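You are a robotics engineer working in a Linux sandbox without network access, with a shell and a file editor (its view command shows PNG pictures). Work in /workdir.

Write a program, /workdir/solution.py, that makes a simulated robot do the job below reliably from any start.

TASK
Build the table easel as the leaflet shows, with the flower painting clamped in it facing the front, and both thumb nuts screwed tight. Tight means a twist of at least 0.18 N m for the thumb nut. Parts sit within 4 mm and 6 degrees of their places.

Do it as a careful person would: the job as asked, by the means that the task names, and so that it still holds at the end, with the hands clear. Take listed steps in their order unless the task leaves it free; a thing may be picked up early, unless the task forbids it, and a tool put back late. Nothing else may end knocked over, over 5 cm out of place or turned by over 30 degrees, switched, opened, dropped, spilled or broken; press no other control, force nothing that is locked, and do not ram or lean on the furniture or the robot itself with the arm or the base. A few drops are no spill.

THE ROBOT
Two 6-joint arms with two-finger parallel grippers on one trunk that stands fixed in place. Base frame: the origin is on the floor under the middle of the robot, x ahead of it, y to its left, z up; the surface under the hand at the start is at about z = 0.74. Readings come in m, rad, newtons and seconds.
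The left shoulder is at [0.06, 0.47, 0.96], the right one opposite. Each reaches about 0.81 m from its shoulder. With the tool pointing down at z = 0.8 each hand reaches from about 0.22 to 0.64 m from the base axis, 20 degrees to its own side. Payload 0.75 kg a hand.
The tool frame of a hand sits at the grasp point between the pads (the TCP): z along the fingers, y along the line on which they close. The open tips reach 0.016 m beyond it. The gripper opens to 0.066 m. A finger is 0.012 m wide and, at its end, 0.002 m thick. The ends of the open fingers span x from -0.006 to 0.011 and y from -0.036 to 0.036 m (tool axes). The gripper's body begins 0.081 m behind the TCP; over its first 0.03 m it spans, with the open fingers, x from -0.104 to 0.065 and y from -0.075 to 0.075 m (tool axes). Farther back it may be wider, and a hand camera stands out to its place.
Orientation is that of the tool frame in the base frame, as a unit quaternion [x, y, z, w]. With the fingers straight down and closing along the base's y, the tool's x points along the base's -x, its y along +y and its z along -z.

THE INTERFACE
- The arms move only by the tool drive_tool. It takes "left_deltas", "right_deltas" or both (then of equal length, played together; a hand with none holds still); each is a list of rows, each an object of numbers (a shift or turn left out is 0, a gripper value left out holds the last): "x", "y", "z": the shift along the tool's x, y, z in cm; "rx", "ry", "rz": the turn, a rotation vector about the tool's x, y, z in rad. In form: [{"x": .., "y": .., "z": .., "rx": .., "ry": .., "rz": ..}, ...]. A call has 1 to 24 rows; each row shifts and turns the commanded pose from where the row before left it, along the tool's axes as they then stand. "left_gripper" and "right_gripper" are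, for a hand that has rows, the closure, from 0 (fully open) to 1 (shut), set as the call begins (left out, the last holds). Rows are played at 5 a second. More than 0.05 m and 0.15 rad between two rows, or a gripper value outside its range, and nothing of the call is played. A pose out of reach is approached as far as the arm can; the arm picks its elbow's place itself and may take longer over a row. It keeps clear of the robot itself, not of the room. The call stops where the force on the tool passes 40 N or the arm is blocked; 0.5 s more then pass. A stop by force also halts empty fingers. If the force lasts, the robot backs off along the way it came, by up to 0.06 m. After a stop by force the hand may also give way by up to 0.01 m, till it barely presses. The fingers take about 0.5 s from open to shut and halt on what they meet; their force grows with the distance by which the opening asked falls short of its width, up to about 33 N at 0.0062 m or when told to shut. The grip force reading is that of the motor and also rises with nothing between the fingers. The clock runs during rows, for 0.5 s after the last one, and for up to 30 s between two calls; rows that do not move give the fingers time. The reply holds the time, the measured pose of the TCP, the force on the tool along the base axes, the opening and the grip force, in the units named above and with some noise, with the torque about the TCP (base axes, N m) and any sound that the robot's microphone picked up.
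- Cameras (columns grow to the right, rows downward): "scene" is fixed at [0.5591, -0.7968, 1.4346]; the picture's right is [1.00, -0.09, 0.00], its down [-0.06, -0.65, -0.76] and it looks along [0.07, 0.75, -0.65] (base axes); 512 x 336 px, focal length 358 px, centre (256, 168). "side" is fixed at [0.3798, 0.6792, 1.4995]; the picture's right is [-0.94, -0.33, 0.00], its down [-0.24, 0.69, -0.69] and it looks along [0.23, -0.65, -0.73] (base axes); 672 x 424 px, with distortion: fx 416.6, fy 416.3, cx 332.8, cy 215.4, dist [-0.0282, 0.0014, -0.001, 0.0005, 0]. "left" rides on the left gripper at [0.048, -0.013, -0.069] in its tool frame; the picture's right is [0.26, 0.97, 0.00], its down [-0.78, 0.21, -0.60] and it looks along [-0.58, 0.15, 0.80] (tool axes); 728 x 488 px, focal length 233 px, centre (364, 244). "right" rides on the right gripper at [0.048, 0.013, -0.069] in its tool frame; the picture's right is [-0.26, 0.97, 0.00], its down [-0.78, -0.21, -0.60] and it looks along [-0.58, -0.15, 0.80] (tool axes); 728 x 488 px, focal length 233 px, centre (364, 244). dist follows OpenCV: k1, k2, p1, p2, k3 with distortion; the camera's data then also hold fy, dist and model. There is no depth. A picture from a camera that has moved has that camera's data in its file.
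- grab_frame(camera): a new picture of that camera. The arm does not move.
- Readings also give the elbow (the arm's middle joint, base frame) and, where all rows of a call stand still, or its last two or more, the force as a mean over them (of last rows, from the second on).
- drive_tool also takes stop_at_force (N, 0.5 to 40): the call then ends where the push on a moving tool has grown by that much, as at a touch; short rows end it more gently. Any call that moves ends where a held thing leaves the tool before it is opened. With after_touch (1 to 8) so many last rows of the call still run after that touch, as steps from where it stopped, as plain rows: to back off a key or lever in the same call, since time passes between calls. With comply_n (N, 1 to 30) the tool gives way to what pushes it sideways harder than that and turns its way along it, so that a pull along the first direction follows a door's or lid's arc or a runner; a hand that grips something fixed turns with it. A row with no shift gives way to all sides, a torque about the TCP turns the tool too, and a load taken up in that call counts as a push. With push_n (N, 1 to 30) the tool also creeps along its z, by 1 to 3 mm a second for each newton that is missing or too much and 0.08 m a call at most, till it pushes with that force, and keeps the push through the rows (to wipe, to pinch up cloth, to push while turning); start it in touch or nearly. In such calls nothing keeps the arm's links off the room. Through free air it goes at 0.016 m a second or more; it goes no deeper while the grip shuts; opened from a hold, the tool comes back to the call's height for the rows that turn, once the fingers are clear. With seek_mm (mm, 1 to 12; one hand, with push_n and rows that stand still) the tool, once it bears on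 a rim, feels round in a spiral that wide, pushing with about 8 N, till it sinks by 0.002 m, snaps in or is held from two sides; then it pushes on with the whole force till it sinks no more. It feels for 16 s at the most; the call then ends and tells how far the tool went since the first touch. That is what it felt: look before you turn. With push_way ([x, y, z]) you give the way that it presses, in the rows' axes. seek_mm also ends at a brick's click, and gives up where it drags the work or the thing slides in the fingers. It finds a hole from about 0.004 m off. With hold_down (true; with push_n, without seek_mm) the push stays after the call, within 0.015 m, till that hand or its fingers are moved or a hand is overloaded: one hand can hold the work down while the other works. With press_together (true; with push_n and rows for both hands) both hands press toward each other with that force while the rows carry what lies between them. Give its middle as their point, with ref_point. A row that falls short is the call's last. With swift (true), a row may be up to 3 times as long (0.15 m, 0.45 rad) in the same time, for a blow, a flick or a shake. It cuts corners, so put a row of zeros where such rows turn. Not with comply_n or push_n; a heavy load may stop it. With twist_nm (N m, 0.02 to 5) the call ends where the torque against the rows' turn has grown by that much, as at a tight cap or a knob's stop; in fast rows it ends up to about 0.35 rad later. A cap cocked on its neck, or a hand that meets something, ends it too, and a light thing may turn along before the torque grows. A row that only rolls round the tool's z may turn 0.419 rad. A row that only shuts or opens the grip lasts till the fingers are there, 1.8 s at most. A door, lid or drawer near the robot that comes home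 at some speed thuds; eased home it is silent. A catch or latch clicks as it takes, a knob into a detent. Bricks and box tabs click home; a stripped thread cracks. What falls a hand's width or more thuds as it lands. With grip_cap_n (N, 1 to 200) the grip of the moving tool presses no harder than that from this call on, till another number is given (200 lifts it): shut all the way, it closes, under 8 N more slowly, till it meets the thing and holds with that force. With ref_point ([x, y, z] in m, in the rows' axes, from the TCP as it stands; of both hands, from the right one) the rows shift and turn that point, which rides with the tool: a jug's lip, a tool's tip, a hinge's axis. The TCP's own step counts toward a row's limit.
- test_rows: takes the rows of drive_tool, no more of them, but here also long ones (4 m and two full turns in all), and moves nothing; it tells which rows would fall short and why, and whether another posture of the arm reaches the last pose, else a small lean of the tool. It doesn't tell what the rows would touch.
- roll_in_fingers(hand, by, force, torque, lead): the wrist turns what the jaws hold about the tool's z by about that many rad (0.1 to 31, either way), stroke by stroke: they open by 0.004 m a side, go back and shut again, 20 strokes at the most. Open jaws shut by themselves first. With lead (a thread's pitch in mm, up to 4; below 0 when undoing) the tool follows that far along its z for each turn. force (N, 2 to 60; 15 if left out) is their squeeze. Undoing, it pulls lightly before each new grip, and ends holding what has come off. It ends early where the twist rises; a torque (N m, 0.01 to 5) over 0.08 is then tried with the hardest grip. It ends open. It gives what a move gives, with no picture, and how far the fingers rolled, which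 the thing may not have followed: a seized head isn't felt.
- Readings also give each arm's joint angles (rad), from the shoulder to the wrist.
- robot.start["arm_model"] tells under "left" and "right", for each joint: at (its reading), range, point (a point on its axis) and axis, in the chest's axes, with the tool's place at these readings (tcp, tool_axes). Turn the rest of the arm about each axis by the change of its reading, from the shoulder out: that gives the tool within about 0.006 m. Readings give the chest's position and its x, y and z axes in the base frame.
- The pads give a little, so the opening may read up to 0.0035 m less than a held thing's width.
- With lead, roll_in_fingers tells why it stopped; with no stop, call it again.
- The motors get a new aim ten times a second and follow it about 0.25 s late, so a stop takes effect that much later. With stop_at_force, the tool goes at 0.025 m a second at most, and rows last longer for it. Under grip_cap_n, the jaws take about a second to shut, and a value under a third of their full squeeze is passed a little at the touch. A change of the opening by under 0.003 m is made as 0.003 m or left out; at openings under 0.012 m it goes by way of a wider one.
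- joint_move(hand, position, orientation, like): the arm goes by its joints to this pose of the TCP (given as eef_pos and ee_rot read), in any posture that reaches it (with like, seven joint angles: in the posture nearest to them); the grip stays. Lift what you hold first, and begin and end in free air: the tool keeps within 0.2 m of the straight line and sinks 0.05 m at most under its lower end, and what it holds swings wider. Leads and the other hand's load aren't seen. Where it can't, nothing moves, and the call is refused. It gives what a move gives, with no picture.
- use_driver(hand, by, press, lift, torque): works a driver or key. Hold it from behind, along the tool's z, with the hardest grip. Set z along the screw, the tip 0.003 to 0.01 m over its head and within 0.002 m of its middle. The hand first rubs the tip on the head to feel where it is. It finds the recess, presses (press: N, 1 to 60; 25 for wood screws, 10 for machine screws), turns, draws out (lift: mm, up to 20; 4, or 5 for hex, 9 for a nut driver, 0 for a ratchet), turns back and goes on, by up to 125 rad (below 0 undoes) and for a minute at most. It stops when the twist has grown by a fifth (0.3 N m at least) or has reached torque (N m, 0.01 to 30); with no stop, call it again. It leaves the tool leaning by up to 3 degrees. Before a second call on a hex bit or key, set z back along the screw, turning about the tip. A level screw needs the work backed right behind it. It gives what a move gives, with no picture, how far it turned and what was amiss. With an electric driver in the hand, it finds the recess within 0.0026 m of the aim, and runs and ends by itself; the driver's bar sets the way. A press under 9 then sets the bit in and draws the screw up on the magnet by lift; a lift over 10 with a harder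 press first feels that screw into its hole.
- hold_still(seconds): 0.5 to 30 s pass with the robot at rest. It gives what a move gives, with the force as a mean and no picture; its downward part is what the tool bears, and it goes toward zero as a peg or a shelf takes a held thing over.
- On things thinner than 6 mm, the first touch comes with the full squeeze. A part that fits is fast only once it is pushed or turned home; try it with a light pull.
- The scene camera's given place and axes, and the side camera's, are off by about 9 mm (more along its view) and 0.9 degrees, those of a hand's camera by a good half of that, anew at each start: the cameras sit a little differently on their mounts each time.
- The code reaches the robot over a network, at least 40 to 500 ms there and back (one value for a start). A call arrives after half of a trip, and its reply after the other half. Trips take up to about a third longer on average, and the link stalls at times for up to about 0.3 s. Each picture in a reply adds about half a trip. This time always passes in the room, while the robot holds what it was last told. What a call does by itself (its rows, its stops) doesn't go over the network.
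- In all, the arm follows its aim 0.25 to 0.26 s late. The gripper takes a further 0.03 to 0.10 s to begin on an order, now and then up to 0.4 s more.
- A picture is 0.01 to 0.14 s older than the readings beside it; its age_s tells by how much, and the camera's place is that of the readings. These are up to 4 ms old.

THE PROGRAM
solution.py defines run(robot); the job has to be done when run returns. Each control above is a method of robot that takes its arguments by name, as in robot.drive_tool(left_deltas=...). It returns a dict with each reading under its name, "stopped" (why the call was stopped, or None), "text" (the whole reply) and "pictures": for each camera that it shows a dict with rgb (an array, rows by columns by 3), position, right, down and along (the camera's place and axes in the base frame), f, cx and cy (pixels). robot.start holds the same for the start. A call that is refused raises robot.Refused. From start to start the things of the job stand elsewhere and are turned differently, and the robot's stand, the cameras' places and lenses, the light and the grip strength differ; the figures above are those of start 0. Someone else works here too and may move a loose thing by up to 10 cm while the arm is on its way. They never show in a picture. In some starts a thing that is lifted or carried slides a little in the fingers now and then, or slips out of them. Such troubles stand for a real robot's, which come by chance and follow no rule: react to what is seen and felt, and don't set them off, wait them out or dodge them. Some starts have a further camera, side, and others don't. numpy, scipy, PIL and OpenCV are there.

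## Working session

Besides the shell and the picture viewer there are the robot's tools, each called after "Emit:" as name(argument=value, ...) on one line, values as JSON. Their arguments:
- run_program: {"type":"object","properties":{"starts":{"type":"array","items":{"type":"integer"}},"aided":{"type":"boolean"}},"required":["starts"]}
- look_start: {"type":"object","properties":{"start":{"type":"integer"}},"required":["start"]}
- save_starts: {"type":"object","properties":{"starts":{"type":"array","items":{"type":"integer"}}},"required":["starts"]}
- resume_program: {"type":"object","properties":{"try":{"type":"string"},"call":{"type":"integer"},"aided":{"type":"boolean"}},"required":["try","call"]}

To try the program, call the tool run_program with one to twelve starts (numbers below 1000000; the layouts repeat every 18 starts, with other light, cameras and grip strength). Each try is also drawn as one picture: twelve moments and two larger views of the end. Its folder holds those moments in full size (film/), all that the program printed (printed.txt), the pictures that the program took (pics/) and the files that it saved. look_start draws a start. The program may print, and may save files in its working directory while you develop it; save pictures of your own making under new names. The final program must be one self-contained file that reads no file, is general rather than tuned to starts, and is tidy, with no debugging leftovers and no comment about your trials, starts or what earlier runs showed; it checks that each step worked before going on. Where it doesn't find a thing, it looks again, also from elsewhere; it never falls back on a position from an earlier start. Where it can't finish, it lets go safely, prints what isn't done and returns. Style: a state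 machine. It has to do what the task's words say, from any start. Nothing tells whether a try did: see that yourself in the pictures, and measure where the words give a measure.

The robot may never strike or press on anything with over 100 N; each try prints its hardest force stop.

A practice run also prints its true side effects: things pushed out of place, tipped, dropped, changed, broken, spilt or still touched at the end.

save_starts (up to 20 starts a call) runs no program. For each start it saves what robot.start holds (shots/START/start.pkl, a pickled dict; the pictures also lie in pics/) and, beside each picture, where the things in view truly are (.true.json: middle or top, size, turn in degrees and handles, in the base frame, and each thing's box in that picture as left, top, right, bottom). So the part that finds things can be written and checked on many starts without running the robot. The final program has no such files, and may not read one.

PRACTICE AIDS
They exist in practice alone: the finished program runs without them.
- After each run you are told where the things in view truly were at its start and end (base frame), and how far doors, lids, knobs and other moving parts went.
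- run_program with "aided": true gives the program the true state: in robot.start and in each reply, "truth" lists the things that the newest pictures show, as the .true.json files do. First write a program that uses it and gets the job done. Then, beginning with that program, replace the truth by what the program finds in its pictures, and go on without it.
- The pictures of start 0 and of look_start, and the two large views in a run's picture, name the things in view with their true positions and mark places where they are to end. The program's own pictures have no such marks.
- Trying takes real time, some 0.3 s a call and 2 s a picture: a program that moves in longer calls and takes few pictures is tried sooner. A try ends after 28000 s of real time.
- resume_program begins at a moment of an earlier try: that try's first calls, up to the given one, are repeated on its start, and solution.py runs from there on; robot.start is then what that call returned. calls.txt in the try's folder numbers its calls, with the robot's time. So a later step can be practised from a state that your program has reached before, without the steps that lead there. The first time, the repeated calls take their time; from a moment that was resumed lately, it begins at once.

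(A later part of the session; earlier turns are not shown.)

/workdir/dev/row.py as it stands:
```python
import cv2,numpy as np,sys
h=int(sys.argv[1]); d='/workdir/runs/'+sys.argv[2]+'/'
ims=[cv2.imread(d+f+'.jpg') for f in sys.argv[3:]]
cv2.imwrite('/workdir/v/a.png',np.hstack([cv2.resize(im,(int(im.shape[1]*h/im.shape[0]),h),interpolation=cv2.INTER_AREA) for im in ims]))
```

Emit:
run_program(starts=[342,343,344,345,346,347,348,349,350,351,352,353], aided=true)

```text
start 342: the program ran to its end; ended at 2955 s after 1253 calls; force stops 0; side effects: none; picture: runs/061_start342/film.png
truly, at the start (base frame, m): easel upright middle [0.557, -0.281, 0.763], turned -179.0 degrees; stop pin middle [0.454, -0.152, 0.765], turned 72.0 degrees; easel upright middle [0.621, -0.281, 0.763], turned -179.0 degrees; stop pin middle [0.51, -0.132, 0.757], turned 165.0 degrees; easel ledge middle [0.478, 0.291, 0.761], turned -93.0 degrees; flower painting middle [0.674, 0.281, 0.808], turned -93.0 degrees; canvas clamp middle [0.559, 0.287, 0.757], turned -93.0 degrees; head rail middle [0.625, 0.283, 0.755], turned -93.0 degrees; thumb nut middle [0.487, -0.307, 0.756], turned 91.0 degrees; thumb nut middle [0.507, -0.416, 0.756], turned 84.0 degrees; upright board middle [0.549, -0.281, 0.754], turned -89.0 degrees; easel base middle [0.594, -0.005, 0.765], turned -90.0 degrees; rail board middle [0.569, 0.286, 0.754], turned -93.0 degrees
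truly, at the end (base frame, m): easel upright middle [0.548, 0.067, 0.876], turned -66.0 degrees; stop pin middle [0.591, -0.044, 0.815], turned 113.0 degrees; easel upright middle [0.596, -0.042, 0.876], turned -66.0 degrees; stop pin middle [0.542, 0.065, 0.815], turned -62.0 degrees; easel ledge middle [0.566, 0.01, 0.834], turned -66.0 degrees; flower painting middle [0.556, 0.006, 0.894], turned -67.0 degrees; canvas clamp middle [0.564, 0.01, 0.958], turned -66.0 degrees; head rail middle [0.57, 0.012, 0.987], turned -66.0 degrees; thumb nut middle [0.595, -0.042, 1.002], turned 92.0 degrees; thumb nut middle [0.546, 0.067, 1.002], turned -8.0 degrees; upright board middle [0.549, -0.281, 0.754], turned -89.0 degrees; rail board middle [0.571, 0.286, 0.754], turned -93.0 degrees
take: the clamp is no longer where it was
The easel is built and both thumb nuts are tight.

start 343: the program ran to its end; ended at 2637 s after 1224 calls; force stops 0; side effects: none; picture: runs/061_start343/film.png
truly, at the start (base frame, m): easel upright middle [0.556, -0.3, 0.763], turned -176.0 degrees; stop pin middle [0.501, -0.166, 0.765], turned -100.0 degrees; easel upright middle [0.619, -0.296, 0.763], turned -176.0 degrees; stop pin middle [0.458, -0.159, 0.757], turned 137.0 degrees; easel ledge middle [0.47, 0.279, 0.761], turned -88.0 degrees; flower painting middle [0.666, 0.285, 0.808], turned -88.0 degrees; canvas clamp middle [0.551, 0.281, 0.757], turned -88.0 degrees; head rail middle [0.617, 0.283, 0.755], turned -88.0 degrees; thumb nut middle [0.494, -0.31, 0.756], turned -108.0 degrees; thumb nut middle [0.498, -0.427, 0.756], turned 2.0 degrees; upright board middle [0.548, -0.3, 0.754], turned -86.0 degrees; easel base middle [0.594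, -0.005, 0.765], turned -90.0 degrees; violet bottle cap middle [0.731, -0.134, 0.746], turned -21.0 degrees
truly, at the end (base frame, m): easel upright middle [0.544, 0.064, 0.876], turned -66.0 degrees; stop pin middle [0.538, 0.062, 0.815], turned -70.0 degrees; easel upright middle [0.592, -0.045, 0.876], turned -66.0 degrees; stop pin middle [0.587, -0.047, 0.815], turned 118.0 degrees; easel ledge middle [0.561, 0.007, 0.834], turned -66.0 degrees; flower painting middle [0.551, 0.002, 0.895], turned -66.0 degrees; canvas clamp middle [0.561, 0.007, 0.958], turned -66.0 degrees; head rail middle [0.567, 0.009, 0.987], turned -66.0 degrees; thumb nut middle [0.591, -0.045, 1.002], turned -133.0 degrees; thumb nut middle [0.543, 0.064, 1.002], turned -22.0 degrees; upright board middle [0.548, -0.3, 0.754], turned -86.0 degrees; rail board middle [0.561, 0.282, 0.754], turned -88.0 degrees
The easel is built and both thumb nuts are tight.

start 344: the program ran to its end; ended at 3221 s after 1539 calls; force stops 0; side effects: none; picture: runs/061_start344/film.png
truly, at the start (base frame, m): easel upright middle [0.551, -0.224, 0.763], turned 176.0 degrees; stop pin middle [0.433, -0.296, 0.757], turned -103.0 degrees; easel upright middle [0.615, -0.228, 0.763], turned 176.0 degrees; stop pin middle [0.44, -0.35, 0.765], turned 61.0 degrees; easel ledge middle [0.487, 0.348, 0.761], turned -94.0 degrees; flower painting middle [0.682, 0.336, 0.808], turned -94.0 degrees; canvas clamp middle [0.568, 0.343, 0.757], turned -94.0 degrees; head rail middle [0.634, 0.339, 0.755], turned -94.0 degrees; thumb nut middle [0.463, -0.251, 0.756], turned -36.0 degrees; thumb nut middle [0.475, -0.312, 0.756], turned 86.0 degrees; upright board middle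 [0.543, -0.223, 0.754], turned -94.0 degrees; easel base middle [0.594, 0.045, 0.765], turned -90.0 degrees
truly, at the end (base frame, m): easel upright middle [0.531, 0.097, 0.876], turned -64.0 degrees; stop pin middle [0.526, 0.094, 0.815], turned 115.0 degrees; easel upright middle [0.584, -0.01, 0.876], turned -64.0 degrees; stop pin middle [0.579, -0.013, 0.815], turned -70.0 degrees; easel ledge middle [0.551, 0.04, 0.834], turned -64.0 degrees; flower painting middle [0.541, 0.037, 0.895], turned -65.0 degrees; canvas clamp middle [0.55, 0.04, 0.958], turned -64.0 degrees; head rail middle [0.557, 0.043, 0.987], turned -64.0 degrees; thumb nut middle [0.53, 0.096, 1.002], turned 24.0 degrees; thumb nut middle [0.582, -0.011, 1.002], turned 72.0 degrees; rail board middle [0.581, 0.343, 0.754], turned -93.0 degrees; upright board middle [0.543, -0.223, 0.754], turned -94.0 degrees
carry: the head rail has left the fingers
take: the head rail is no longer where it was
take: the fingers shut to 13 mm on the head rail
take: the head rail is no longer where it was
take: the fingers shut to 14 mm on the head rail
take: the head rail is no longer where it was
take: the fingers shut to 13 mm on the head rail
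The easel is built and both thumb nuts are tight.

start 345: the program ran to its end; ended at 2705 s after 1249 calls; force stops 0; side effects: none; picture: runs/061_start345/film.png
truly, at the start (base frame, m): easel upright middle [0.541, -0.294, 0.763], turned -176.0 degrees; stop pin middle [0.486, -0.194, 0.767], turned -117.0 degrees; easel upright middle [0.605, -0.29, 0.763], turned -176.0 degrees; stop pin middle [0.575, -0.14, 0.757], turned 136.0 degrees; easel ledge middle [0.482, 0.268, 0.761], turned -86.0 degrees; flower painting middle [0.678, 0.281, 0.808], turned -86.0 degrees; canvas clamp middle [0.563, 0.274, 0.757], turned -86.0 degrees; head rail middle [0.629, 0.278, 0.755], turned -86.0 degrees; thumb nut middle [0.462, -0.294, 0.756], turned 151.0 degrees; thumb nut middle [0.477, -0.391, 0.756], turned 94.0 degrees; easel base middle [0.594, -0.005, 0.765], turned -90.0 degrees; rail board middle [0.574, 0.274, 0.754], turned -86.0 degrees; upright board middle [0.533, -0.294, 0.754], turned -86.0 degrees
truly, at the end (base frame, m): easel upright middle [0.546, 0.07, 0.876], turned -66.0 degrees; stop pin middle [0.589, -0.042, 0.815], turned -81.0 degrees; easel upright middle [0.594, -0.04, 0.876], turned -66.0 degrees; stop pin middle [0.54, 0.067, 0.815], turned -61.0 degrees; easel ledge middle [0.563, 0.012, 0.834], turned -66.0 degrees; flower painting middle [0.555, 0.007, 0.895], turned -66.0 degrees; canvas clamp middle [0.563, 0.012, 0.958], turned -66.0 degrees; head rail middle [0.57, 0.015, 0.987], turned -66.0 degrees; thumb nut middle [0.593, -0.04, 1.002], turned 82.0 degrees; thumb nut middle [0.545, 0.069, 1.002], turned 73.0 degrees; upright board middle [0.533, -0.294, 0.754], turned -86.0 degrees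; rail board middle [0.574, 0.274, 0.754], turned -86.0 degrees
take: the clamp is no longer where it was
The easel is built and both thumb nuts are tight.

start 346: the program ran to its end; ended at 2595 s after 1134 calls; force stops 0; side effects: none; picture: runs/061_start346/film.png
truly, at the start (base frame, m): easel upright middle [0.507, -0.223, 0.763], turned -177.0 degrees; stop pin middle [0.397, -0.106, 0.765], turned 139.0 degrees; easel upright middle [0.571, -0.22, 0.763], turned -177.0 degrees; stop pin middle [0.466, -0.168, 0.765], turned 30.0 degrees; easel ledge middle [0.412, 0.295, 0.761], turned -93.0 degrees; flower painting middle [0.608, 0.284, 0.808], turned -93.0 degrees; canvas clamp middle [0.493, 0.291, 0.757], turned -93.0 degrees; head rail middle [0.559, 0.287, 0.755], turned -93.0 degrees; thumb nut middle [0.419, -0.237, 0.756], turned -135.0 degrees; thumb nut middle [0.409, -0.378, 0.754], turned 119.0 degrees; upright board middle [0.499, -0.223, 0.754], turned -87.0 degrees; easel base middle [0.544, 0.045, 0.765], turned -90.0 degrees; rail board middle [0.503, 0.29, 0.754], turned -93.0 degrees
truly, at the end (base frame, m): easel upright middle [0.495, 0.102, 0.876], turned -69.0 degrees; stop pin middle [0.533, -0.012, 0.815], turned 106.0 degrees; easel upright middle [0.538, -0.01, 0.876], turned -69.0 degrees; stop pin middle [0.49, 0.1, 0.815], turned 107.0 degrees; easel ledge middle [0.51, 0.043, 0.834], turned -69.0 degrees; flower painting middle [0.499, 0.037, 0.894], turned -69.0 degrees; canvas clamp middle [0.509, 0.043, 0.958], turned -69.0 degrees; head rail middle [0.516, 0.045, 0.987], turned -69.0 degrees; thumb nut middle [0.536, -0.01, 1.002], turned 180.0 degrees; thumb nut middle [0.494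, 0.101, 1.002], turned -131.0 degrees; rail board middle [0.503, 0.29, 0.754], turned -93.0 degrees; upright board middle [0.499, -0.223, 0.754], turned -87.0 degrees
The easel is built and both thumb nuts are tight.

start 347: the program ran to its end; ended at 2844 s after 1271 calls; force stops 0; side effects: none; picture: runs/061_start347/film.png
truly, at the start (base frame, m): easel upright middle [0.505, -0.213, 0.763], turned 175.0 degrees; stop pin middle [0.397, -0.146, 0.757], turned 74.0 degrees; easel upright middle [0.569, -0.218, 0.763], turned 175.0 degrees; stop pin middle [0.402, -0.083, 0.757], turned 121.0 degrees; easel ledge middle [0.409, 0.34, 0.761], turned -92.0 degrees; flower painting middle [0.605, 0.331, 0.808], turned -92.0 degrees; canvas clamp middle [0.49, 0.336, 0.757], turned -92.0 degrees; head rail middle [0.55, 0.401, 0.755], turned -95.0 degrees; thumb nut middle [0.454, -0.208, 0.756], turned 157.0 degrees; thumb nut middle [0.435, -0.277, 0.756], turned 10.0 degrees; upright board middle [0.497, -0.212, 0.754], turned -95.0 degrees; easel base middle [0.544, 0.095, 0.765], turned -90.0 degrees; rail board middle [0.501, 0.336, 0.754], turned -92.0 degrees; violet bottle cap middle [0.681, -0.034, 0.746], turned -21.0 degrees
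truly, at the end (base frame, m): easel upright middle [0.514, 0.141, 0.876], turned -72.0 degrees; stop pin middle [0.546, 0.026, 0.815], turned -70.0 degrees; easel upright middle [0.552, 0.028, 0.876], turned -72.0 degrees; stop pin middle [0.508, 0.139, 0.815], turned -70.0 degrees; easel ledge middle [0.526, 0.082, 0.834], turned -72.0 degrees; flower painting middle [0.516, 0.078, 0.894], turned -72.0 degrees; canvas clamp middle [0.525, 0.082, 0.958], turned -72.0 degrees; head rail middle [0.532, 0.084, 0.987], turned -72.0 degrees; thumb nut middle [0.55, 0.027, 1.002], turned 129.0 degrees; thumb nut middle [0.513, 0.141, 1.002], turned 11.0 degrees; rail board middle [0.499, 0.336, 0.754], turned -93.0 degrees; upright board middle [0.497, -0.212, 0.754], turned -95.0 degrees; cork ring middle [0.694, 0.325, 0.744], turned 90.0 degrees; cork ring middle [0.709, 0.405, 0.744], turned 90.0 degrees; easel base middle [0.529, 0.083, 0.765], turned -72.0 degrees
The easel is built and both thumb nuts are tight.

start 348: the program ran to its end; ended at 3238 s after 1337 calls; force stops 0; side effects: none; picture: runs/061_start348/film.png
truly, at the start (base frame, m): easel upright middle [0.552, -0.25, 0.763], turned 175.0 degrees; stop pin middle [0.465, -0.121, 0.766], turned 158.0 degrees; easel upright middle [0.616, -0.255, 0.763], turned 175.0 degrees; stop pin middle [0.436, -0.226, 0.757], turned 144.0 degrees; easel ledge middle [0.461, 0.364, 0.761], turned 80.0 degrees; flower painting middle [0.661, 0.3, 0.808], turned -97.0 degrees; canvas clamp middle [0.547, 0.314, 0.757], turned -97.0 degrees; head rail middle [0.613, 0.306, 0.755], turned -97.0 degrees; thumb nut middle [0.481, -0.268, 0.756], turned 85.0 degrees; thumb nut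 middle [0.462, -0.318, 0.756], turned 160.0 degrees; upright board middle [0.544, -0.248, 0.754], turned -95.0 degrees; easel base middle [0.594, 0.045, 0.765], turned -90.0 degrees
truly, at the end (base frame, m): easel upright middle [0.539, 0.095, 0.875], turned -66.0 degrees; stop pin middle [0.581, -0.017, 0.815], turned -66.0 degrees; easel upright middle [0.587, -0.014, 0.875], turned -67.0 degrees; stop pin middle [0.534, 0.093, 0.815], turned 114.0 degrees; easel ledge middle [0.556, 0.037, 0.834], turned -66.0 degrees; flower painting middle [0.547, 0.034, 0.895], turned -67.0 degrees; canvas clamp middle [0.556, 0.037, 0.958], turned -66.0 degrees; head rail middle [0.564, 0.041, 0.987], turned -67.0 degrees; thumb nut middle [0.587, -0.014, 1.002], turned 144.0 degrees; thumb nut middle [0.539, 0.095, 1.002], turned -131.0 degrees; rail board middle [0.558, 0.313, 0.754], turned -97.0 degrees; upright board middle [0.544, -0.248, 0.754], turned -95.0 degrees
check: the painting is not in its place
check: the painting is not in its place
check: the painting is not in its place
The easel is built and both thumb nuts are tight.

start 349: the program ran to its end; ended at 3188 s after 1279 calls; force stops 0; side effects: none; picture: runs/061_start349/film.png
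truly, at the start (base frame, m): easel upright middle [0.437, -0.217, 0.763], turned -179.0 degrees; stop pin middle [0.34, -0.133, 0.767], turned 177.0 degrees; easel upright middle [0.501, -0.216, 0.763], turned -179.0 degrees; stop pin middle [0.556, -0.184, 0.757], turned 32.0 degrees; easel ledge middle [0.349, 0.332, 0.761], turned -91.0 degrees; flower painting middle [0.545, 0.328, 0.808], turned -91.0 degrees; canvas clamp middle [0.43, 0.331, 0.757], turned -91.0 degrees; head rail middle [0.496, 0.329, 0.755], turned -91.0 degrees; thumb nut middle [0.382, -0.23, 0.756], turned 49.0 degrees; thumb nut middle [0.381, -0.357, 0.756], turned -18.0 degrees; upright board middle [0.429, -0.217, 0.754], turned -89.0 degrees; easel base middle [0.494, 0.045, 0.765], turned -90.0 degrees; rail board middle [0.44, 0.33, 0.754], turned -91.0 degrees; violet bottle cap middle [0.631, -0.084, 0.746], turned -21.0 degrees
truly, at the end (base frame, m): easel upright middle [0.477, 0.11, 0.876], turned -69.0 degrees; stop pin middle [0.513, -0.003, 0.815], turned -75.0 degrees; easel upright middle [0.519, -0.002, 0.876], turned -70.0 degrees; stop pin middle [0.471, 0.108, 0.815], turned 108.0 degrees; easel ledge middle [0.491, 0.052, 0.834], turned -69.0 degrees; flower painting middle [0.481, 0.046, 0.894], turned -70.0 degrees; canvas clamp middle [0.49, 0.051, 0.958], turned -69.0 degrees; head rail middle [0.496, 0.054, 0.987], turned -69.0 degrees; thumb nut middle [0.517, -0.002, 1.002], turned -68.0 degrees; thumb nut middle [0.476, 0.11, 1.002], turned 52.0 degrees; rail board middle [0.44, 0.33, 0.754], turned -91.0 degrees; upright board middle [0.429, -0.217, 0.754], turned -89.0 degrees; cork ring middle [0.659, 0.355, 0.744], turned 90.0 degrees; cork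 ring middle [0.644, 0.275, 0.744], turned 90.0 degrees; peg picture board middle [0.694, -0.415, 0.754], turned -90.0 degrees
check: the painting is not in its place
check: the painting is not in its place
check: the painting is not in its place
take: the thumb nut is no longer where it was
The easel is built and both thumb nuts are tight.

start 350: the program ran to its end; ended at 3598 s after 1388 calls; force stops 0; side effects: none; picture: runs/061_start350/film.png
truly, at the start (base frame, m): easel upright middle [0.453, -0.244, 0.763], turned 178.0 degrees; stop pin middle [0.345, -0.107, 0.757], turned 118.0 degrees; easel upright middle [0.517, -0.247, 0.763], turned 178.0 degrees; stop pin middle [0.553, -0.173, 0.757], turned 151.0 degrees; easel ledge middle [0.341, 0.279, 0.759], turned 90.0 degrees; flower painting middle [0.577, 0.28, 0.808], turned -89.0 degrees; canvas clamp middle [0.462, 0.279, 0.757], turned -89.0 degrees; head rail middle [0.528, 0.28, 0.755], turned -89.0 degrees; thumb nut middle [0.382, -0.266, 0.756], turned 88.0 degrees; thumb nut middle [0.392, -0.351, 0.756], turned 60.0 degrees; upright board middle [0.445, -0.243, 0.754], turned -92.0 degrees; easel base middle [0.494, 0.045, 0.765], turned -90.0 degrees; rail board middle [0.472, 0.279, 0.754], turned -89.0 degrees; violet bottle cap middle [0.631, -0.084, 0.746], turned -21.0 degrees; violet print cap middle [0.659, 0.185, 0.746], turned -90.0 degrees; white bottle cap middle [0.659, -0.019, 0.746], turned 77.0 degrees
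truly, at the end (base frame, m): easel upright middle [0.485, 0.097, 0.875], turned -71.0 degrees; stop pin middle [0.479, 0.095, 0.815], turned -71.0 degrees; easel upright middle [0.524, -0.016, 0.875], turned -72.0 degrees; stop pin middle [0.518, -0.018, 0.815], turned -73.0 degrees; easel ledge middle [0.498, 0.038, 0.834], turned -71.0 degrees; flower painting middle [0.491, 0.034, 0.895], turned -71.0 degrees; canvas clamp middle [0.498, 0.038, 0.958], turned -71.0 degrees; head rail middle [0.505, 0.041, 0.987], turned -71.0 degrees; thumb nut middle [0.486, 0.097, 1.002], turned -51.0 degrees; thumb nut middle [0.525, -0.016, 1.002], turned -79.0 degrees; rail board middle [0.472, 0.279, 0.754], turned -89.0 degrees; upright board middle [0.444, -0.243, 0.754], turned -92.0 degrees; cork ring middle [0.659, 0.355, 0.744], turned 90.0 degrees; cork ring middle [0.644, 0.275, 0.744], turned 90.0 degrees; peg picture board middle [0.694, -0.415, 0.754], turned -90.0 degrees
take: the ledge has slid to the very tips of the fingers
check: the painting is not in its place
check: the painting is not in its place
check: the painting is not in its place
check: the painting is not in its place
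check: the painting is not in its place
The easel is built and both thumb nuts are tight.

start 351: the program ran to its end; ended at 3031 s after 1295 calls; force stops 0; side effects: none; picture: runs/061_start351/film.png
truly, at the start (base frame, m): easel upright middle [0.551, -0.247, 0.763], turned -177.0 degrees; stop pin middle [0.505, -0.122, 0.765], turned 23.0 degrees; easel upright middle [0.615, -0.244, 0.763], turned -177.0 degrees; stop pin middle [0.649, -0.204, 0.757], turned 13.0 degrees; easel ledge middle [0.459, 0.276, 0.761], turned -76.0 degrees; flower painting middle [0.666, 0.318, 0.808], turned -91.0 degrees; canvas clamp middle [0.551, 0.319, 0.757], turned -91.0 degrees; head rail middle [0.617, 0.318, 0.755], turned -91.0 degrees; thumb nut middle [0.476, -0.264, 0.756], turned 35.0 degrees; thumb nut middle [0.47, -0.329, 0.756], turned 157.0 degrees; upright board middle [0.543, -0.247, 0.754], turned -87.0 degrees; easel base middle [0.594, 0.045, 0.765], turned -90.0 degrees
truly, at the end (base frame, m): easel upright middle [0.546, 0.102, 0.876], turned -68.0 degrees; stop pin middle [0.539, 0.1, 0.815], turned 102.0 degrees; easel upright middle [0.59, -0.009, 0.875], turned -68.0 degrees; stop pin middle [0.584, -0.011, 0.815], turned 105.0 degrees; easel ledge middle [0.561, 0.044, 0.834], turned -68.0 degrees; flower painting middle [0.552, 0.04, 0.895], turned -68.0 degrees; canvas clamp middle [0.561, 0.044, 0.958], turned -68.0 degrees; head rail middle [0.569, 0.047, 0.987], turned -68.0 degrees; thumb nut middle [0.591, -0.009, 1.002], turned 55.0 degrees; thumb nut middle [0.546, 0.102, 1.002], turned -141.0 degrees; rail board middle [0.563, 0.318, 0.754], turned -90.0 degrees; upright board middle [0.543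, -0.247, 0.754], turned -87.0 degrees
The easel is built and both thumb nuts are tight.

start 352: the program ran to its end; ended at 3000 s after 1148 calls; force stops 0; side effects: none; picture: runs/061_start352/film.png
truly, at the start (base frame, m): easel upright middle [0.443, -0.294, 0.763], turned -172.0 degrees; stop pin middle [0.464, -0.129, 0.757], turned 75.0 degrees; easel upright middle [0.507, -0.285, 0.763], turned -172.0 degrees; stop pin middle [0.532, -0.241, 0.757], turned 173.0 degrees; easel ledge middle [0.38, 0.303, 0.761], turned -92.0 degrees; flower painting middle [0.575, 0.296, 0.808], turned -92.0 degrees; canvas clamp middle [0.447, 0.304, 0.757], turned -92.0 degrees; head rail middle [0.527, 0.298, 0.755], turned -92.0 degrees; thumb nut middle [0.359, -0.325, 0.756], turned -137.0 degrees; thumb nut middle [0.387, -0.396, 0.756], turned 98.0 degrees; upright board middle [0.435, -0.295, 0.754], turned -82.0 degrees; easel base middle [0.494, -0.005, 0.765], turned -90.0 degrees; rail board middle [0.471, 0.3, 0.754], turned -92.0 degrees; violet bottle cap middle [0.631, -0.134, 0.746], turned -21.0 degrees; cork ring middle [0.644, 0.225, 0.744], turned 90.0 degrees; violet print cap middle [0.659, 0.135, 0.746], turned -90.0 degrees
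truly, at the end (base frame, m): easel upright middle [0.479, 0.065, 0.876], turned -70.0 degrees; stop pin middle [0.513, -0.049, 0.815], turned -55.0 degrees; easel upright middle [0.519, -0.048, 0.876], turned -71.0 degrees; stop pin middle [0.472, 0.063, 0.815], turned -66.0 degrees; easel ledge middle [0.492, 0.006, 0.834], turned -70.0 degrees; flower painting middle [0.482, 0.005, 0.895], turned -71.0 degrees; canvas clamp middle [0.491, 0.006, 0.958], turned -70.0 degrees; head rail middle [0.498, 0.008, 0.987], turned -71.0 degrees; thumb nut middle [0.518, -0.048, 1.002], turned -18.0 degrees; thumb nut middle [0.478, 0.065, 1.002], turned -30.0 degrees; upright board middle [0.435, -0.295, 0.754], turned -82.0 degrees; rail board middle [0.471, 0.3, 0.754], turned -92.0 degrees; cork ring middle [0.659, 0.305, 0.744], turned 90.0 degrees; cork ring middle [0.644, 0.225, 0.744], turned 90.0 degrees; peg picture board middle [0.694, -0.465, 0.754], turned -90.0 degrees
The easel is built and both thumb nuts are tight.

start 353: the program ran to its end; ended at 2952 s after 1267 calls; force stops 0; side effects: none; picture: runs/061_start353/film.png
truly, at the start (base frame, m): easel upright middle [0.516, -0.319, 0.763], turned 178.0 degrees; stop pin middle [0.399, -0.281, 0.757], turned -124.0 degrees; easel upright middle [0.58, -0.321, 0.763], turned 178.0 degrees; stop pin middle [0.48, -0.196, 0.765], turned 159.0 degrees; easel ledge middle [0.413, 0.18, 0.761], turned -89.0 degrees; flower painting middle [0.609, 0.182, 0.808], turned -89.0 degrees; canvas clamp middle [0.494, 0.181, 0.757], turned -89.0 degrees; head rail middle [0.561, 0.182, 0.755], turned -89.0 degrees; thumb nut middle [0.446, -0.341, 0.756], turned 88.0 degrees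; thumb nut middle [0.427, -0.462, 0.754], turned 134.0 degrees; easel base middle [0.544, -0.055, 0.765], turned -90.0 degrees; rail board middle [0.505, 0.181, 0.754], turned -89.0 degrees; upright board middle [0.508, -0.318, 0.754], turned -92.0 degrees; violet print cap middle [0.709, 0.085, 0.746], turned -90.0 degrees; cork ring middle [0.694, 0.175, 0.744], turned 90.0 degrees; white bottle cap middle [0.709, -0.119, 0.746], turned 77.0 degrees
truly, at the end (base frame, m): easel upright middle [0.531, 0.004, 0.875], turned -78.0 degrees; stop pin middle [0.525, 0.002, 0.815], turned -78.0 degrees; easel upright middle [0.555, -0.113, 0.875], turned -79.0 degrees; stop pin middle [0.549, -0.114, 0.815], turned 101.0 degrees; easel ledge middle [0.536, -0.056, 0.834], turned -78.0 degrees; flower painting middle [0.528, -0.058, 0.895], turned -79.0 degrees; canvas clamp middle [0.536, -0.056, 0.958], turned -78.0 degrees; head rail middle [0.544, -0.055, 0.987], turned -78.0 degrees; thumb nut middle [0.531, 0.004, 1.002], turned -39.0 degrees; thumb nut middle [0.555, -0.113, 1.002], turned 1.0 degrees; upright board middle [0.508, -0.318, 0.754], turned -92.0 degrees; rail board middle [0.504, 0.181, 0.754], turned -89.0 degrees
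enter: the thumb nut has turned too far in the fingers
carry: the thumb nut cannot be brought home as it lies in the fingers
The easel is built and both thumb nuts are tight.
```

```bash
cd /workdir; for s in 348 349 350; do echo == $s; awk '/== carry5/{f=1} /== spot6/{f=0} f' runs/061_start$s/log.txt | grep "locate\|  in \|plan\|at grasp\|TROUBLE\|see \|shut" | cut -c1-130 | tail -48; done
```

```text
== 348
[488] see [-5.7 -1.5 55.2 -0.2  0.3 -0.3] ba42/213 le79/241 up83/242 pa96/171 14.3
[492] see [ 3.7  1.5 20.4  0.1 -0.8  0.3] ba62/215 le66/177 up76/150 pa90/228 14.3
[498] see [ 0.9 -0.6 16.8  0.3 -0.3 -0.2] ba62/215 le67/171 up68/139 pa90/227 14.3
[500]   in 14.8 [-1.9  0.4 11.8  0.2  0.3 -0. ] [ 6.1 -5.4  2. ] [0. 0. 0.]
[501]   in 9.8 [-1.4 -0.9 10.6 -0.2  0.3  0. ] [ 4.3 -4.8 -0.4] [0.6 0.9 0. ]
[502]   in 8.6 [ 1.6  2.5  5.   0.1 -0.4  0.4] [ 0.4 -0.2 -0.8] [0.3 0.4 0. ]
[504] see [ 1.1  3.1  3.6  1.2 -0.4  0.4] ba62/218 le70/176 up51/163 pa77/160 14.3
[505]   in 0.6 [ 1.2  2.5 -2.4  0.2 -0.4 -0. ] [ 6.4 -5.1  0.5] [0.1 0.2 0. ]
[510] locate painting 0 0.44 170 [-0.  -0.4 -4.   1.8 -0.8 -0.4]
[520] locate painting 0 0.84 299 [ 0.   4.   0.3 -0.1 -1.7 -0.1]
[521] TROUBLE the painting is not in its place
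[539] plan painting left 2.25 inf 0 [  0.  80. 105.] [-0.  -0.   1.  -0.9 -0.4 -0.1  0.4 -0.9  0. ]
[548] at grasp [-0.4  0.3 -0.5 -0.4 -0.  -0.4]
[549] shut 14.1 29.2
[550]   in -3.0 [-1.7  0.1 -1.8 -0.3 -0.1 -0.3] [-3.1  2.2  2. ] [1.1 0.4 0. ]
[554] locate painting 0 0.75 69 [-1.1 -0.2 -1.  -0.3 -0.6  0.4]
[562] locate painting 0 0.85 182 [-0.5  3.6 -0.1  0.1 -1.7 -0.1]
[563] TROUBLE the painting is not in its place
[567] plan painting left 2.67 inf 0 [  0.  80. 105.] [-0.1  0.1  1.  -0.9 -0.4 -0.   0.4 -0.9  0.1]
[578] at grasp [ 0.1  0.1  0.4 -0.2 -0.3 -0.4]
[579] shut 14.3 29.3
[580]   in -2.9 [ 1.3  0.4  0.2 -0.4 -0.3  0.2] [-3.4  3.6  3.5] [-0.6 -0.5 -0. ]
[581]   in -3.0 [ 1.  -0.2  0.1 -0.4 -0.3  0.2] [-2.8  2.1  4.5] [-1.  -0.6 -0. ]
[582]   in -3.0 [ 1.  -0.5  0.1 -0.4 -0.2  0.3] [-1.9  3.1  2.8] [-1.6 -0.6 -0. ]
[586] locate painting 0 0.85 45 [ 0.2 -0.2 -0.3 -0.1 -0.4 -0.6]
[594] locate painting 0 0.94 185 [ 0.7 -3.1  0.2 -0.1 -1.9 -0.4]
[595] TROUBLE the painting is not in its place
[599] plan painting left 6.05 inf 0 [  0. -25. 105.] [ 0.3 -0.7  0.6 -0.9 -0.4 -0.1  0.3 -0.5 -0.8]
[613] at grasp [ 0.7  0.5 -2.7  0.5  0.2  0.1]
[614] shut 14.1 29.2
[615]   in -3.0 [-0.4 -2.7 -0.  -0.5 -0.  -0.2] [ 5.  -5.1  4.1] [-0.6  2.   0. ]
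[616]   in -3.0 [-0.4 -0.8 -0.2 -0.4 -0.1 -0.1] [ 4.4 -5.7  3.7] [-0.4  1.7  0. ]
[617]   in -3.0 [-0.8  0.5 -0.9 -0.1 -0.  -0.1] [-3.3  2.   4.7] [-0.   1.3  0. ]
[618]   in -3.0 [-0.4  0.  -0.7 -0.2 -0.  -0.1] [-5.4  3.   1.9] [-0.  1.  0.]
[619]   in -3.0 [ 0.9 -1.2 -1.4 -0.4 -0.3  0. ] [-1.1  0.1  9.8] [-0.7  1.4 -0. ]
[623] locate painting 0 0.47 101 [-0.3  0.5  0.7 -1.5 -0.7  0.6]
[631] locate painting 0 0.92 191 [ 0.1  0.4 -0.1 -0.  -2.5 -0.2]
== 349
[510] see [ 6.6 -2.8 60.3 -0.2  0.4 -0.5] ba66/304 le82/310 up85/241 st66/6 pa91/158 14.3
[515] see [ 2.6  0.7 19.9 -0.9 -0.5  0.2] ba60/253 le76/161 up49/62 st33/9 pa87/144 14.3
[521] see [ 0.8  0.6 19.2  0.9 -0.5 -0.3] ba60/253 le74/160 up65/61 st55/6 pa82/171 14.3
[528] see [-1.4 14.4 19.3  0.2  1.   0. ] ba60/253 le73/160 up38/74 st36/8 pa76/185 14.3
[530]   in 16.9 [-2.1  0.6 19.4  0.1  0.   0. ] [-5.3  5.1 -2.4] [0. 0. 0.]
[531]   in 16.9 [ 0.6 -1.6 18.8 -0.2 -0.1 -0.1] [ 0.  -0.9 -0.1] [0. 0. 0.]
[532]   in 16.6 [ 0.5  0.9 13.6  0.2  0.1  0. ] [ 3.6 -3.8 -1.2] [0. 0. 0.]
[533]   in 11.6 [-0.7  0.4  8.2  0.1  0.1 -0. ] [ 3.8 -3.8 -0.7] [0. 0. 0.]
[534]   in 6.2 [ 0.7 -1.7  9.  -0.5  0.3 -0.1] [-0.8  0.9  0.1] [-0.8  0.9 -0. ]
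[535]   in 5.0 [ 0.2  2.   4.6 -0.   0.2  0.3] [ 4.6 -5.3 -0.7] [-0.4  0.5 -0. ]
[537] see [ 1.9  0.4  2.4  0.3 -0.7  0.3] ba59/249 le67/154 up55/64 st60/7 pa75/151 14.3
[538]   in -0.6 [-0.3  3.9 -1.6  0.6  0.3 -0.2] [-4.7  4.5 -1.7] [-0.2  0.2 -0. ]
[543] locate painting 0 0.76 281 [-0.3  4.3 -0.6 -0.2 -0.7 -0.2]
[553] locate painting 0 0.65 232 [ 1.9 -2.  -0.3 -0.8 -2.8 -3. ]
[553] locate painting 0 0.68 222 [ 1.7 -4.2 -0.3 -0.4 -1.8 -1.7]
[553] locate painting 0 0.33 254 [-0.3 -2.1  8.  -3.   3.4 -3.3]
[554] TROUBLE the painting is not in its place
[558] plan painting left 1.13 inf 0 [  0.   0. 105.] [ 0.3 -0.9  0.3 -1.  -0.3 -0.1  0.1 -0.2 -1. ]
[568] at grasp [ 0.2  0.1 -0.1  0.2 -0.   0.2]
[569] shut 14.3 27.5
[570]   in -3.0 [-0.4 -0.7 -2.6 -0.1  0.1 -0. ] [-5.3  3.5  0.2] [0. 0. 0.]
[574] locate painting 0 0.45 95 [ 1.3 -0.1 23.7 -0.7  1.2  0.4]
[582] locate painting 0 0.94 218 [-0.1 -4.5 -0.2 -0.3 -1.8 -0.5]
[583] TROUBLE the painting is not in its place
[587] plan painting left 2.18 inf 0 [  0. -25. 105.] [ 0.3 -0.9  0.4 -0.9 -0.3 -0.1  0.2 -0.4 -0.9]
[602] at grasp [ 0.1 -0.4 -0.8 -0.2  0.1 -0. ]
[603] shut 14.3 26.9
[604]   in -3.0 [-1.  -0.9 -0.9 -0.1 -0.2  0.1] [ 5.6 -5.9  1.9] [0.4 0.7 0. ]
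[605]   in -3.0 [-1.7 -1.9 -1.9 -0.4  0.1 -0.4] [-0.5 -2.5  2.6] [1.1 2.5 0. ]
[609] locate painting 0 0.31 132 [ 0.7  0.4  7.1 -2.2 -0.4  0.7]
[617] locate painting 0 0.87 188 [ 0.2 -2.1  0.5  0.1 -3.  -0.2]
[618] TROUBLE the painting is not in its place
[659] plan painting left 0.91 inf 0 [  0.   0. 105.] [ 0.3 -0.9  0.3 -0.9 -0.3 -0.1  0.2 -0.2 -1. ]
[670] at grasp [ 0.2  0.4  0.2  0.4  0.  -0.1]
[671] shut 14.3 27.1
[672]   in -3.0 [ 0.4 -0.7 -1.8 -0.4 -0.2  0. ] [-4.8  4.1 -0.3] [-0.2  0.1 -0. ]
[676] locate painting 0 0.56 142 [ 1.   0.1 27.3 -1.7  1.4  0.1]
[684] locate painting 0 0.94 284 [-0.9 -1.4  0.4 -0.  -2.4  0.1]
== 350
[527] see [-3.1 -1.6 56.  -0.1  0.5  0. ] ba49/225 le78/285 up76/317 pa84/200 14.3
[534] see [ 2.5  1.7 20.3  0.2 -1.6  0.5] ba64/242 le62/178 up58/196 pa81/321 14.3
[538] see [-2.8 12.4 16.3 -0.6  1.1  0. ] ba66/230 le63/178 up14/197 pa67/319 14.3
[542] see [ 3.1  0.3 17.  -0.  -2.  -0.1] ba66/246 le55/166 up70/111 pa67/272 14.3
[544]   in 15.0 [ 2.1  0.7 15.  -0.1 -0.4  0.2] [-5.   5.4 -1.4] [0. 0. 0.]
[545]   in 13.0 [ 0.8  0.2 11.9  0.1 -0.  -0.1] [-5.3  4.  -2.5] [0. 0. 0.]
[546]   in 9.9 [ 0.6 -2.4 11.2 -0.3 -0.   0. ] [ 3.7 -3.4  0. ] [-1.   1.6 -0. ]
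[547]   in 7.2 [ 1.3  0.7  3.3  0.2 -1.  -0.1] [ 5.7 -5.5 -0.2] [-0.5  0.8 -0. ]
[549] see [ 0.6  0.7  2.8  0.6  0.5 -0.2] ba61/226 le58/171 up48/141 pa70/195 14.3
[550]   in -0.2 [-0.7  0.2 -1.1 -0.1  0.1  0.2] [ 4.3 -4.8 -1. ] [-0.3  0.4 -0. ]
[555] locate painting 0 0.64 240 [-0.8  1.5 -4.6  0.6 -0.3  0.1]
[565] locate painting 0 0.67 236 [ 2.  -2.  -0.5 -1.1 -1.2 -3.9]
[565] locate painting 0 0.68 241 [ 1.7 -1.4 -0.4 -1.2 -0.3 -4.2]
[565] locate painting 0 0.31 293 [ 0.8 -1.1  7.9 -1.2 -0.1 -1.2]
[566] TROUBLE the painting is not in its place
[584] plan painting left 2.14 inf 0 [  0. -25. 105.] [ 0.2 -0.8  0.5 -1.  -0.2 -0.   0.2 -0.5 -0.9]
[594] at grasp [-0.5 -0.6  0.3  0.1  0.2 -0.2]
[595] shut 14.3 26.8
[596]   in -3.0 [-0.9 -0.5 -2.9 -0.2  0.1 -0. ] [-4.4  2.6 -0.1] [0. 0. 0.]
[600] locate painting 0 0.47 200 [-0.3 -0.1 -5.   0.6 -0.6  0.6]
[608] locate painting 0 0.79 230 [ 1.5 -5.9 -0.1 -0.2 -0.9 -0.4]
[609] TROUBLE the painting is not in its place
[613] plan painting right 2.64 inf 0 [  0. -80. 105.] [-0.  -0.   1.   0.9  0.3  0.  -0.3  1.  -0. ]
[623] at grasp [-0.3  0.6  0.4  0.1  0.   0.2]
[624] shut 14.3 27.6
[625]   in -1.7 [-0.3  0.8  0.3  0.4  0.2  0.1] [-4.4 -1.7  1.9] [ 0.2 -0.2  0. ]
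[626]   in -3.0 [0.1 0.9 0.3 0.5 0.  0.1] [ 0.7 -0.7  3.9] [ 0.3 -0.6  0. ]
[627]   in -3.0 [-0.1  0.7  0.2  0.4 -0.   0.1] [5.  2.3 0.2] [ 0.3 -0.6  0. ]
[628]   in -3.0 [ 0.3  0.6  0.   0.4 -0.2  0. ] [-0.4  0.9  4. ] [ 0.3 -0.6  0. ]
[632] locate painting 0 0.78 77 [-0.3  0.6 -0.9  0.1 -0.3 -0.2]
[640] locate painting 0 0.89 248 [ 1.  -3.3 -0.   0.  -1.3  0.1]
[642] TROUBLE the painting is not in its place
[646] plan painting left 2.45 inf 0 [  0. -25. 105.] [ 0.3 -0.8  0.5 -0.9 -0.3 -0.   0.2 -0.5 -0.9]
[664] at grasp [ 0.2 -0.8  0.3 -0.5  0.1 -0.1]
[665] shut 14.3 26.6
[666]   in -3.0 [-0.8 -3.2 -1.9 -0.3 -0.   0.1] [ 5.  -5.6  1. ] [-0.2  2.7  0. ]
[670] locate painting 0 0.41 200 [ 0.7 -1.9 -1.8  2.1 -0.8 -0.4]
[678] locate painting 0 0.91 220 [ 1.  -3.4  0.2 -0.1 -1.9 -0.2]
[679] TROUBLE the painting is not in its place
[683] plan painting left 1.65 inf 0 [  0. -25. 105.] [ 0.3 -0.8  0.5 -0.9 -0.3 -0.1  0.2 -0.5 -0.9]
[693] at grasp [ 0.1 -0.4 -0.3 -0.3  0.3 -0.1]
[694] shut 14.3 26.9
[695]   in -3.0 [-1.2 -3.4 -1.2 -0.5 -0.4 -0.1] [ 4.6 -6.1  1.3] [0. 3. 0.]
[699] locate painting 0 0.43 200 [ 0.6 -1.5 -1.9  1.5 -0.9 -0.2]
[707] locate painting 0 0.9 233 [ 1.  -2.   0.1  0.1 -1.9  0. ]
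[708] TROUBLE the painting is not in its place
```

```bash
cd /workdir && awk '/== take5/{f=1} /== recover5/{if(f)exit} f' runs/061_start349/log.txt | cut -c1-150; awk '/== carry5/{f=1} /== enter5/{if(f)exit} f' runs/061_start350/log.txt | cut -c1-150; python dev/row.py 330 061_start349 0521_see 0528_see >/dev/null; ls runs/061_start349 | grep "^05[0-9]*_" | tr '\n' ' '
```

```text
[489] == take5 t=1165
[493]   confirm [0.0, 0.98]
[493] reach painting 0.98 [ 0.1  1.8 -1.8] [-1.9  1.1 -2.9  0.2 -0.6  0.2]
[495]   confirm [0.0, 0.96]
[495] reach painting 0.96 [-0.   2.  -0.7] [-1.   2.  -0.  -0.3  0.   0.2]
[497] at grasp [ 0.1  0.1 -0.2 -0.6  0.1 -0.2]
[498] shut 14.3 26.6
[500] hold [0.98] 159 [ 0.6  1.3 -0.1  0.3  0.5  0.1]
[501] == carry5 t=1188
[502] glance 0.7 [-0.2  1.7  1.5]
[502] carry 0.66 0 [ -44.8   40.6   45.1   -4.4   80.7 -153.5]
[502] raised 4
[508] == align5 t=1213
[510] see [ 6.6 -2.8 60.3 -0.2  0.4 -0.5] ba66/304 le82/310 up85/241 st66/6 pa91/158 14.3
[515] hold [0.87, 0.78] 145 [-0.3 -0.3 -0.6  0.9  0.2  0.1]
[515] see [ 2.6  0.7 19.9 -0.9 -0.5  0.2] ba60/253 le76/161 up49/62 st33/9 pa87/144 14.3
[521] hold [0.83, 0.78] 173 [ 0.6 -0.3 -0.6  0.3 -1.   0.3]
[521] see [ 0.8  0.6 19.2  0.9 -0.5 -0.3] ba60/253 le74/160 up65/61 st55/6 pa82/171 14.3
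[528] hold [0.72, 0.77] 271 [-11.8   0.1  -3.7  -0.9  -0.6  -0.1]
[528] see [-1.4 14.4 19.3  0.2  1.   0. ] ba60/253 le73/160 up38/74 st36/8 pa76/185 14.3
[529] == enter5 t=1236
[529]   way 0.23 14.79
[530]   in 16.9 [-2.1  0.6 19.4  0.1  0.   0. ] [-5.3  5.1 -2.4] [0. 0. 0.]
[531]   in 16.9 [ 0.6 -1.6 18.8 -0.2 -0.1 -0.1] [ 0.  -0.9 -0.1] [0. 0. 0.]
[532]   in 16.6 [ 0.5  0.9 13.6  0.2  0.1  0. ] [ 3.6 -3.8 -1.2] [0. 0. 0.]
[533]   in 11.6 [-0.7  0.4  8.2  0.1  0.1 -0. ] [ 3.8 -3.8 -0.7] [0. 0. 0.]
[534]   in 6.2 [ 0.7 -1.7  9.  -0.5  0.3 -0.1] [-0.8  0.9  0.1] [-0.8  0.9 -0. ]
[535]   in 5.0 [ 0.2  2.   4.6 -0.   0.2  0.3] [ 4.6 -5.3 -0.7] [-0.4  0.5 -0. ]
[537] see [ 1.9  0.4  2.4  0.3 -0.7  0.3] ba59/249 le67/154 up55/64 st60/7 pa75/151 14.3
[537] == insert5 t=1246
[538]   in -0.6 [-0.3  3.9 -1.6  0.6  0.3 -0.2] [-4.7  4.5 -1.7] [-0.2  0.2 -0. ]
[539] == release5 t=1250
[541] == check5 t=1255
[543] locate painting 0 0.76 281 [-0.3  4.3 -0.6 -0.2 -0.7 -0.2]
[553] locate painting 0 0.65 232 [ 1.9 -2.  -0.3 -0.8 -2.8 -3. ]
[553] locate painting 0 0.68 222 [ 1.7 -4.2 -0.3 -0.4 -1.8 -1.7]
[553] locate painting 0 0.33 254 [-0.3 -2.1  8.  -3.   3.4 -3.3]
[554] TROUBLE the painting is not in its place
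[518] == carry5 t=1201
[519] glance 1.0 [0. 0. 0.]
[519] carry 0.45 0 [ -45.    36.4   56.5  -12.7   60.2 -149.7]
[519] raised 4
[525] == align5 t=1225
[527] hold [0.85, 0.81] 200 [-0.2  0.   0.1 -0.1  0.6 -0.2]
[527] see [-3.1 -1.6 56.  -0.1  0.5  0. ] ba49/225 le78/285 up76/317 pa84/200 14.3
[534] hold [0.82, 0.8] 311 [ 0.1 -0.3 -1.   0.3 -0.6  0.4]
[534] see [ 2.5  1.7 20.3  0.2 -1.6  0.5] ba64/242 le62/178 up58/196 pa81/321 14.3
[538]   wide [0.48, 0.44]
[538] hold [0.67, 0.68] 328 [-10.5   0.5  -4.1  -0.7  -0.   -0.4]
[538] see [-2.8 12.4 16.3 -0.6  1.1  0. ] ba66/230 le63/178 up14/197 pa67/319 14.3
[542]   wide [0.44, 0.53]
[542] hold [0.67, 0.65] 269 [-1.3 -0.6 -2.3  1.5  0.4  0.7]
[542] see [ 3.1  0.3 17.  -0.  -2.  -0.1] ba66/246 le55/166 up70/111 pa67/272 14.3
0510_see.jpg 0515_see.jpg 0521_see.jpg 0528_see.jpg 0537_see.jpg 0543_check.jpg 0553_recheck.jpg 0562_reach.jpg 0566_reach.jpg 0574_check.jpg 0582_recheck.jpg 0592_reach.jpg 0599_reach.jpg 
```

```bash
cd /workdir && grep -n "def settle" -A32 src/e_arm.py; grep -n "class Lead" -A62 src/e_arm.py; cat dev/row.py
```

```text
205:    def settle(self, goal, within=(1.0, 1.0), frame=None, tries=6, free=True):
206-        """Bring the tool to goal, judged at a frame that rides on it, moving only the joints that help."""
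207-        frame = goal if frame is None else frame
208-        weigh = np.kron(np.eye(2), frame[:3, :3].T) / (np.repeat(within, 6 // len(within)) * UNITS)[:, None]
209-        for left in range(tries, -1, -1):
210-            now = self.T @ inv(goal) @ frame
211-            error = weigh @ gap(frame, now)
212-            if norm(error) < 1 or not left:
213-                return norm(error) < 1
214-            J, best = weigh @ self.chain.jacobian(self.q, now[:3, 3]), (np.inf, None)
215-            for joints in SUBSETS:
216-                A, step = J[:, joints], np.zeros(6)
217-                step[joints] = np.linalg.solve(A.T @ A + np.eye(len(joints)) * 30, A.T @ error)
218-                cost = norm(error - J @ step) ** 2 + 0.5 * np.sum((A * JERK[joints]) ** 2)
219-                if cost < best[0] and np.abs(step[joints]).min() > 0.03 * DEG:
220-                    best = cost, step
221-            if best[1] is None or not self.follow([self.q + best[1]], free):
222-                return False
223-
224-    def bearing(self, q, force):
225-        """Joint angles q with the lead that the waist, much the softest joint, needs to bear its share of a force."""
226-        torque = self.chain.jacobian(q, self.chain.tool(q)[:3, 3])[:3, 0] @ force
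227-        return q + np.eye(6)[0] * torque / WAIST_STIFFNESS
228-
229-    def set_jaws(self, opening, rows=3, **options):
230-        self.asked = opening
231-        return self.send([self.aim] * rows, **options)
232-
233-    # ---- keeping clear
234-
235-    def bulk(self, Q, opening=None, load=True, swing=0.0):
236-        """Balls that fill the hand, the forearm and the load, which may swing by some angle: centres, radii."""
237-        half = (self.opening if opening is None else opening) / 2
43:class Lead:
44-    """How far the aim must lead the joints so that they move, learnt on the way by a Kalman filter.
45-
46-    The state is the skew between the commanded and the read frame, the sag under weight, the play, and a local rest.
47-    """
48-
49-    SKEW, SAG, PLAY, LOCAL = slice(0, 6), slice(6, 12), slice(12, 18), slice(18, 24)
50-
51-    def __init__(self, chain, q):
52-        self.chain = chain
53-        play = np.array([0.26, 0.64, 0.38, 0.14, 0.13, 0.28])
54-        self.x = np.r_[np.zeros(6), 0, 1.3, 1.2, 5, 3, 0, play, np.zeros(6)] * DEG
55-        self.doubt = np.diag(np.r_[np.zeros(6), 0, 0.3, 0.5, 1.5, 2, 0, 0.04 + 0.1 * play, np.zeros(6)] * DEG) ** 2
56-        self.restart(q)
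57-        self.learn(q, np.zeros(6), -self.joints(q, 0), np.full(6, True), 0.6 * self.x[self.PLAY])
58-
59-    def restart(self, q):
60-        """The aim has been set anew to about where the tool is."""
61-        self.centre, self.x[self.SKEW] = pose(self.chain.tool(q)[:3, 3]), 0
62-        self.doubt[self.SKEW] = self.doubt[:, self.SKEW] = 0
63-        self.doubt[self.SKEW, self.SKEW] = np.diag(np.repeat([7, 1], 3) * UNITS) ** 2
64-
65-    def levers(self, q):
66-        elbow, wrist, _ = self.chain.joints(q)
67-        middles = (wrist + self.chain.tool(q)[:3, 3]) / 2, (elbow + wrist) / 2, (self.chain.shoulder + elbow) / 2
68-        masses = [1, 1, 1, 1, 1, 1], [0, 0.7, 0.7, 0, 0, 0], [0, 0.8, 0, 0, 0, 0]
69-        return sum(self.chain.jacobian(q, middle)[2] * mass for middle, mass in zip(middles, masses))
70-
71-    def joints(self, q, way):
72-        return self.levers(q) * self.x[self.SAG] + way * self.x[self.PLAY] + self.x[self.LOCAL]
73-
74-    def aim(self, q, way):
75-        return nudged(self.centre, self.x[self.SKEW]) @ inv(self.centre) @ self.chain.tool(q + self.joints(q, way))
76-
77-    def age(self, travel):
78-        keep = np.ones(24)
79-        keep[self.LOCAL] = np.exp(-travel / 0.6)
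80-        noise = np.r_[np.repeat([0.1, 0.01], 3) * UNITS, np.zeros(12),
81-                      np.sqrt(0.04 ** 2 + 0.15 ** 2 * (1 - keep[self.LOCAL] ** 2)) * DEG]
82-        self.x, self.doubt = self.x * keep, self.doubt * np.outer(keep, keep) + np.diag(noise ** 2)
83-
84-    def learn(self, q, way, short, which, noise=JERK):
85-        """Some joints, on their way, stopped short of q."""
86-        H = np.c_[np.linalg.inv(self.chain.jacobian(q, self.centre[:3, 3])), np.diag(self.levers(q)), np.diag(way),
87-                  np.eye(6)][which]
88-        gain = self.doubt @ H.T @ np.linalg.inv(H @ self.doubt @ H.T + np.diag(1.3 * noise[which]) ** 2)
89-        self.x, self.doubt = self.x + gain @ short[which], self.doubt - gain @ H @ self.doubt
90-
91-
92-class Arm:
93-    """One arm in true joint angles q: the readings plus the offsets that calibration finds."""
94-
95-    def __init__(self, side, robot, world):
96-        start = robot.start
97-        self.side, self.robot, self.world, self.other = side, robot, world, None
98-        self.chain = Chain(start['arm_model'][side], np.array(start['chest position']))
99-        self.offset, self.gain = np.zeros(6), np.ones(3)
100-        self.given_mount = self.mount = inv(self.read_pose(start)) @ camera_pose(start['pictures'][side])
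101-        self.lens = View(start['pictures'][side], np.eye(4), self.gain)
102-        self.held = self.grip = self.span = None
103-        out, sight = (unit([1, -k * np.sign(self.chain.shoulder[1]), 0]) for k in (0.25, 1.6))
104-        parked = pose(self.chain.shoulder + 0.33 * out + 0.08 * Z, np.column_stack([-sight, np.cross(sight, -Z), -Z]))
105-        self.rest = self.chain.solve(parked)[0]  # hand down and high, with its camera toward the easel
import cv2,numpy as np,sys
h=int(sys.argv[1]); d='/workdir/runs/'+sys.argv[2]+'/'
ims=[cv2.imread(d+f+'.jpg') for f in sys.argv[3:]]
cv2.imwrite('/workdir/v/a.png',np.hstack([cv2.resize(im,(int(im.shape[1]*h/im.shape[0]),h),interpolation=cv2.INTER_AREA) for im in ims]))
```

```bash
cd /workdir && python - <<'EOF'
import cv2,numpy as np
d='/workdir/runs/061_start349/'
ims=[cv2.imread(d+f+'.jpg') for f in ('0521_see','0528_see')]
ims=[cv2.resize(im,(1400,int(im.shape[0]*1400/im.shape[1])),interpolation=cv2.INTER_AREA) for im in ims]
cv2.imwrite('/workdir/v/a.png',np.vstack(ims))
EOF
```

```text
(no output)
```

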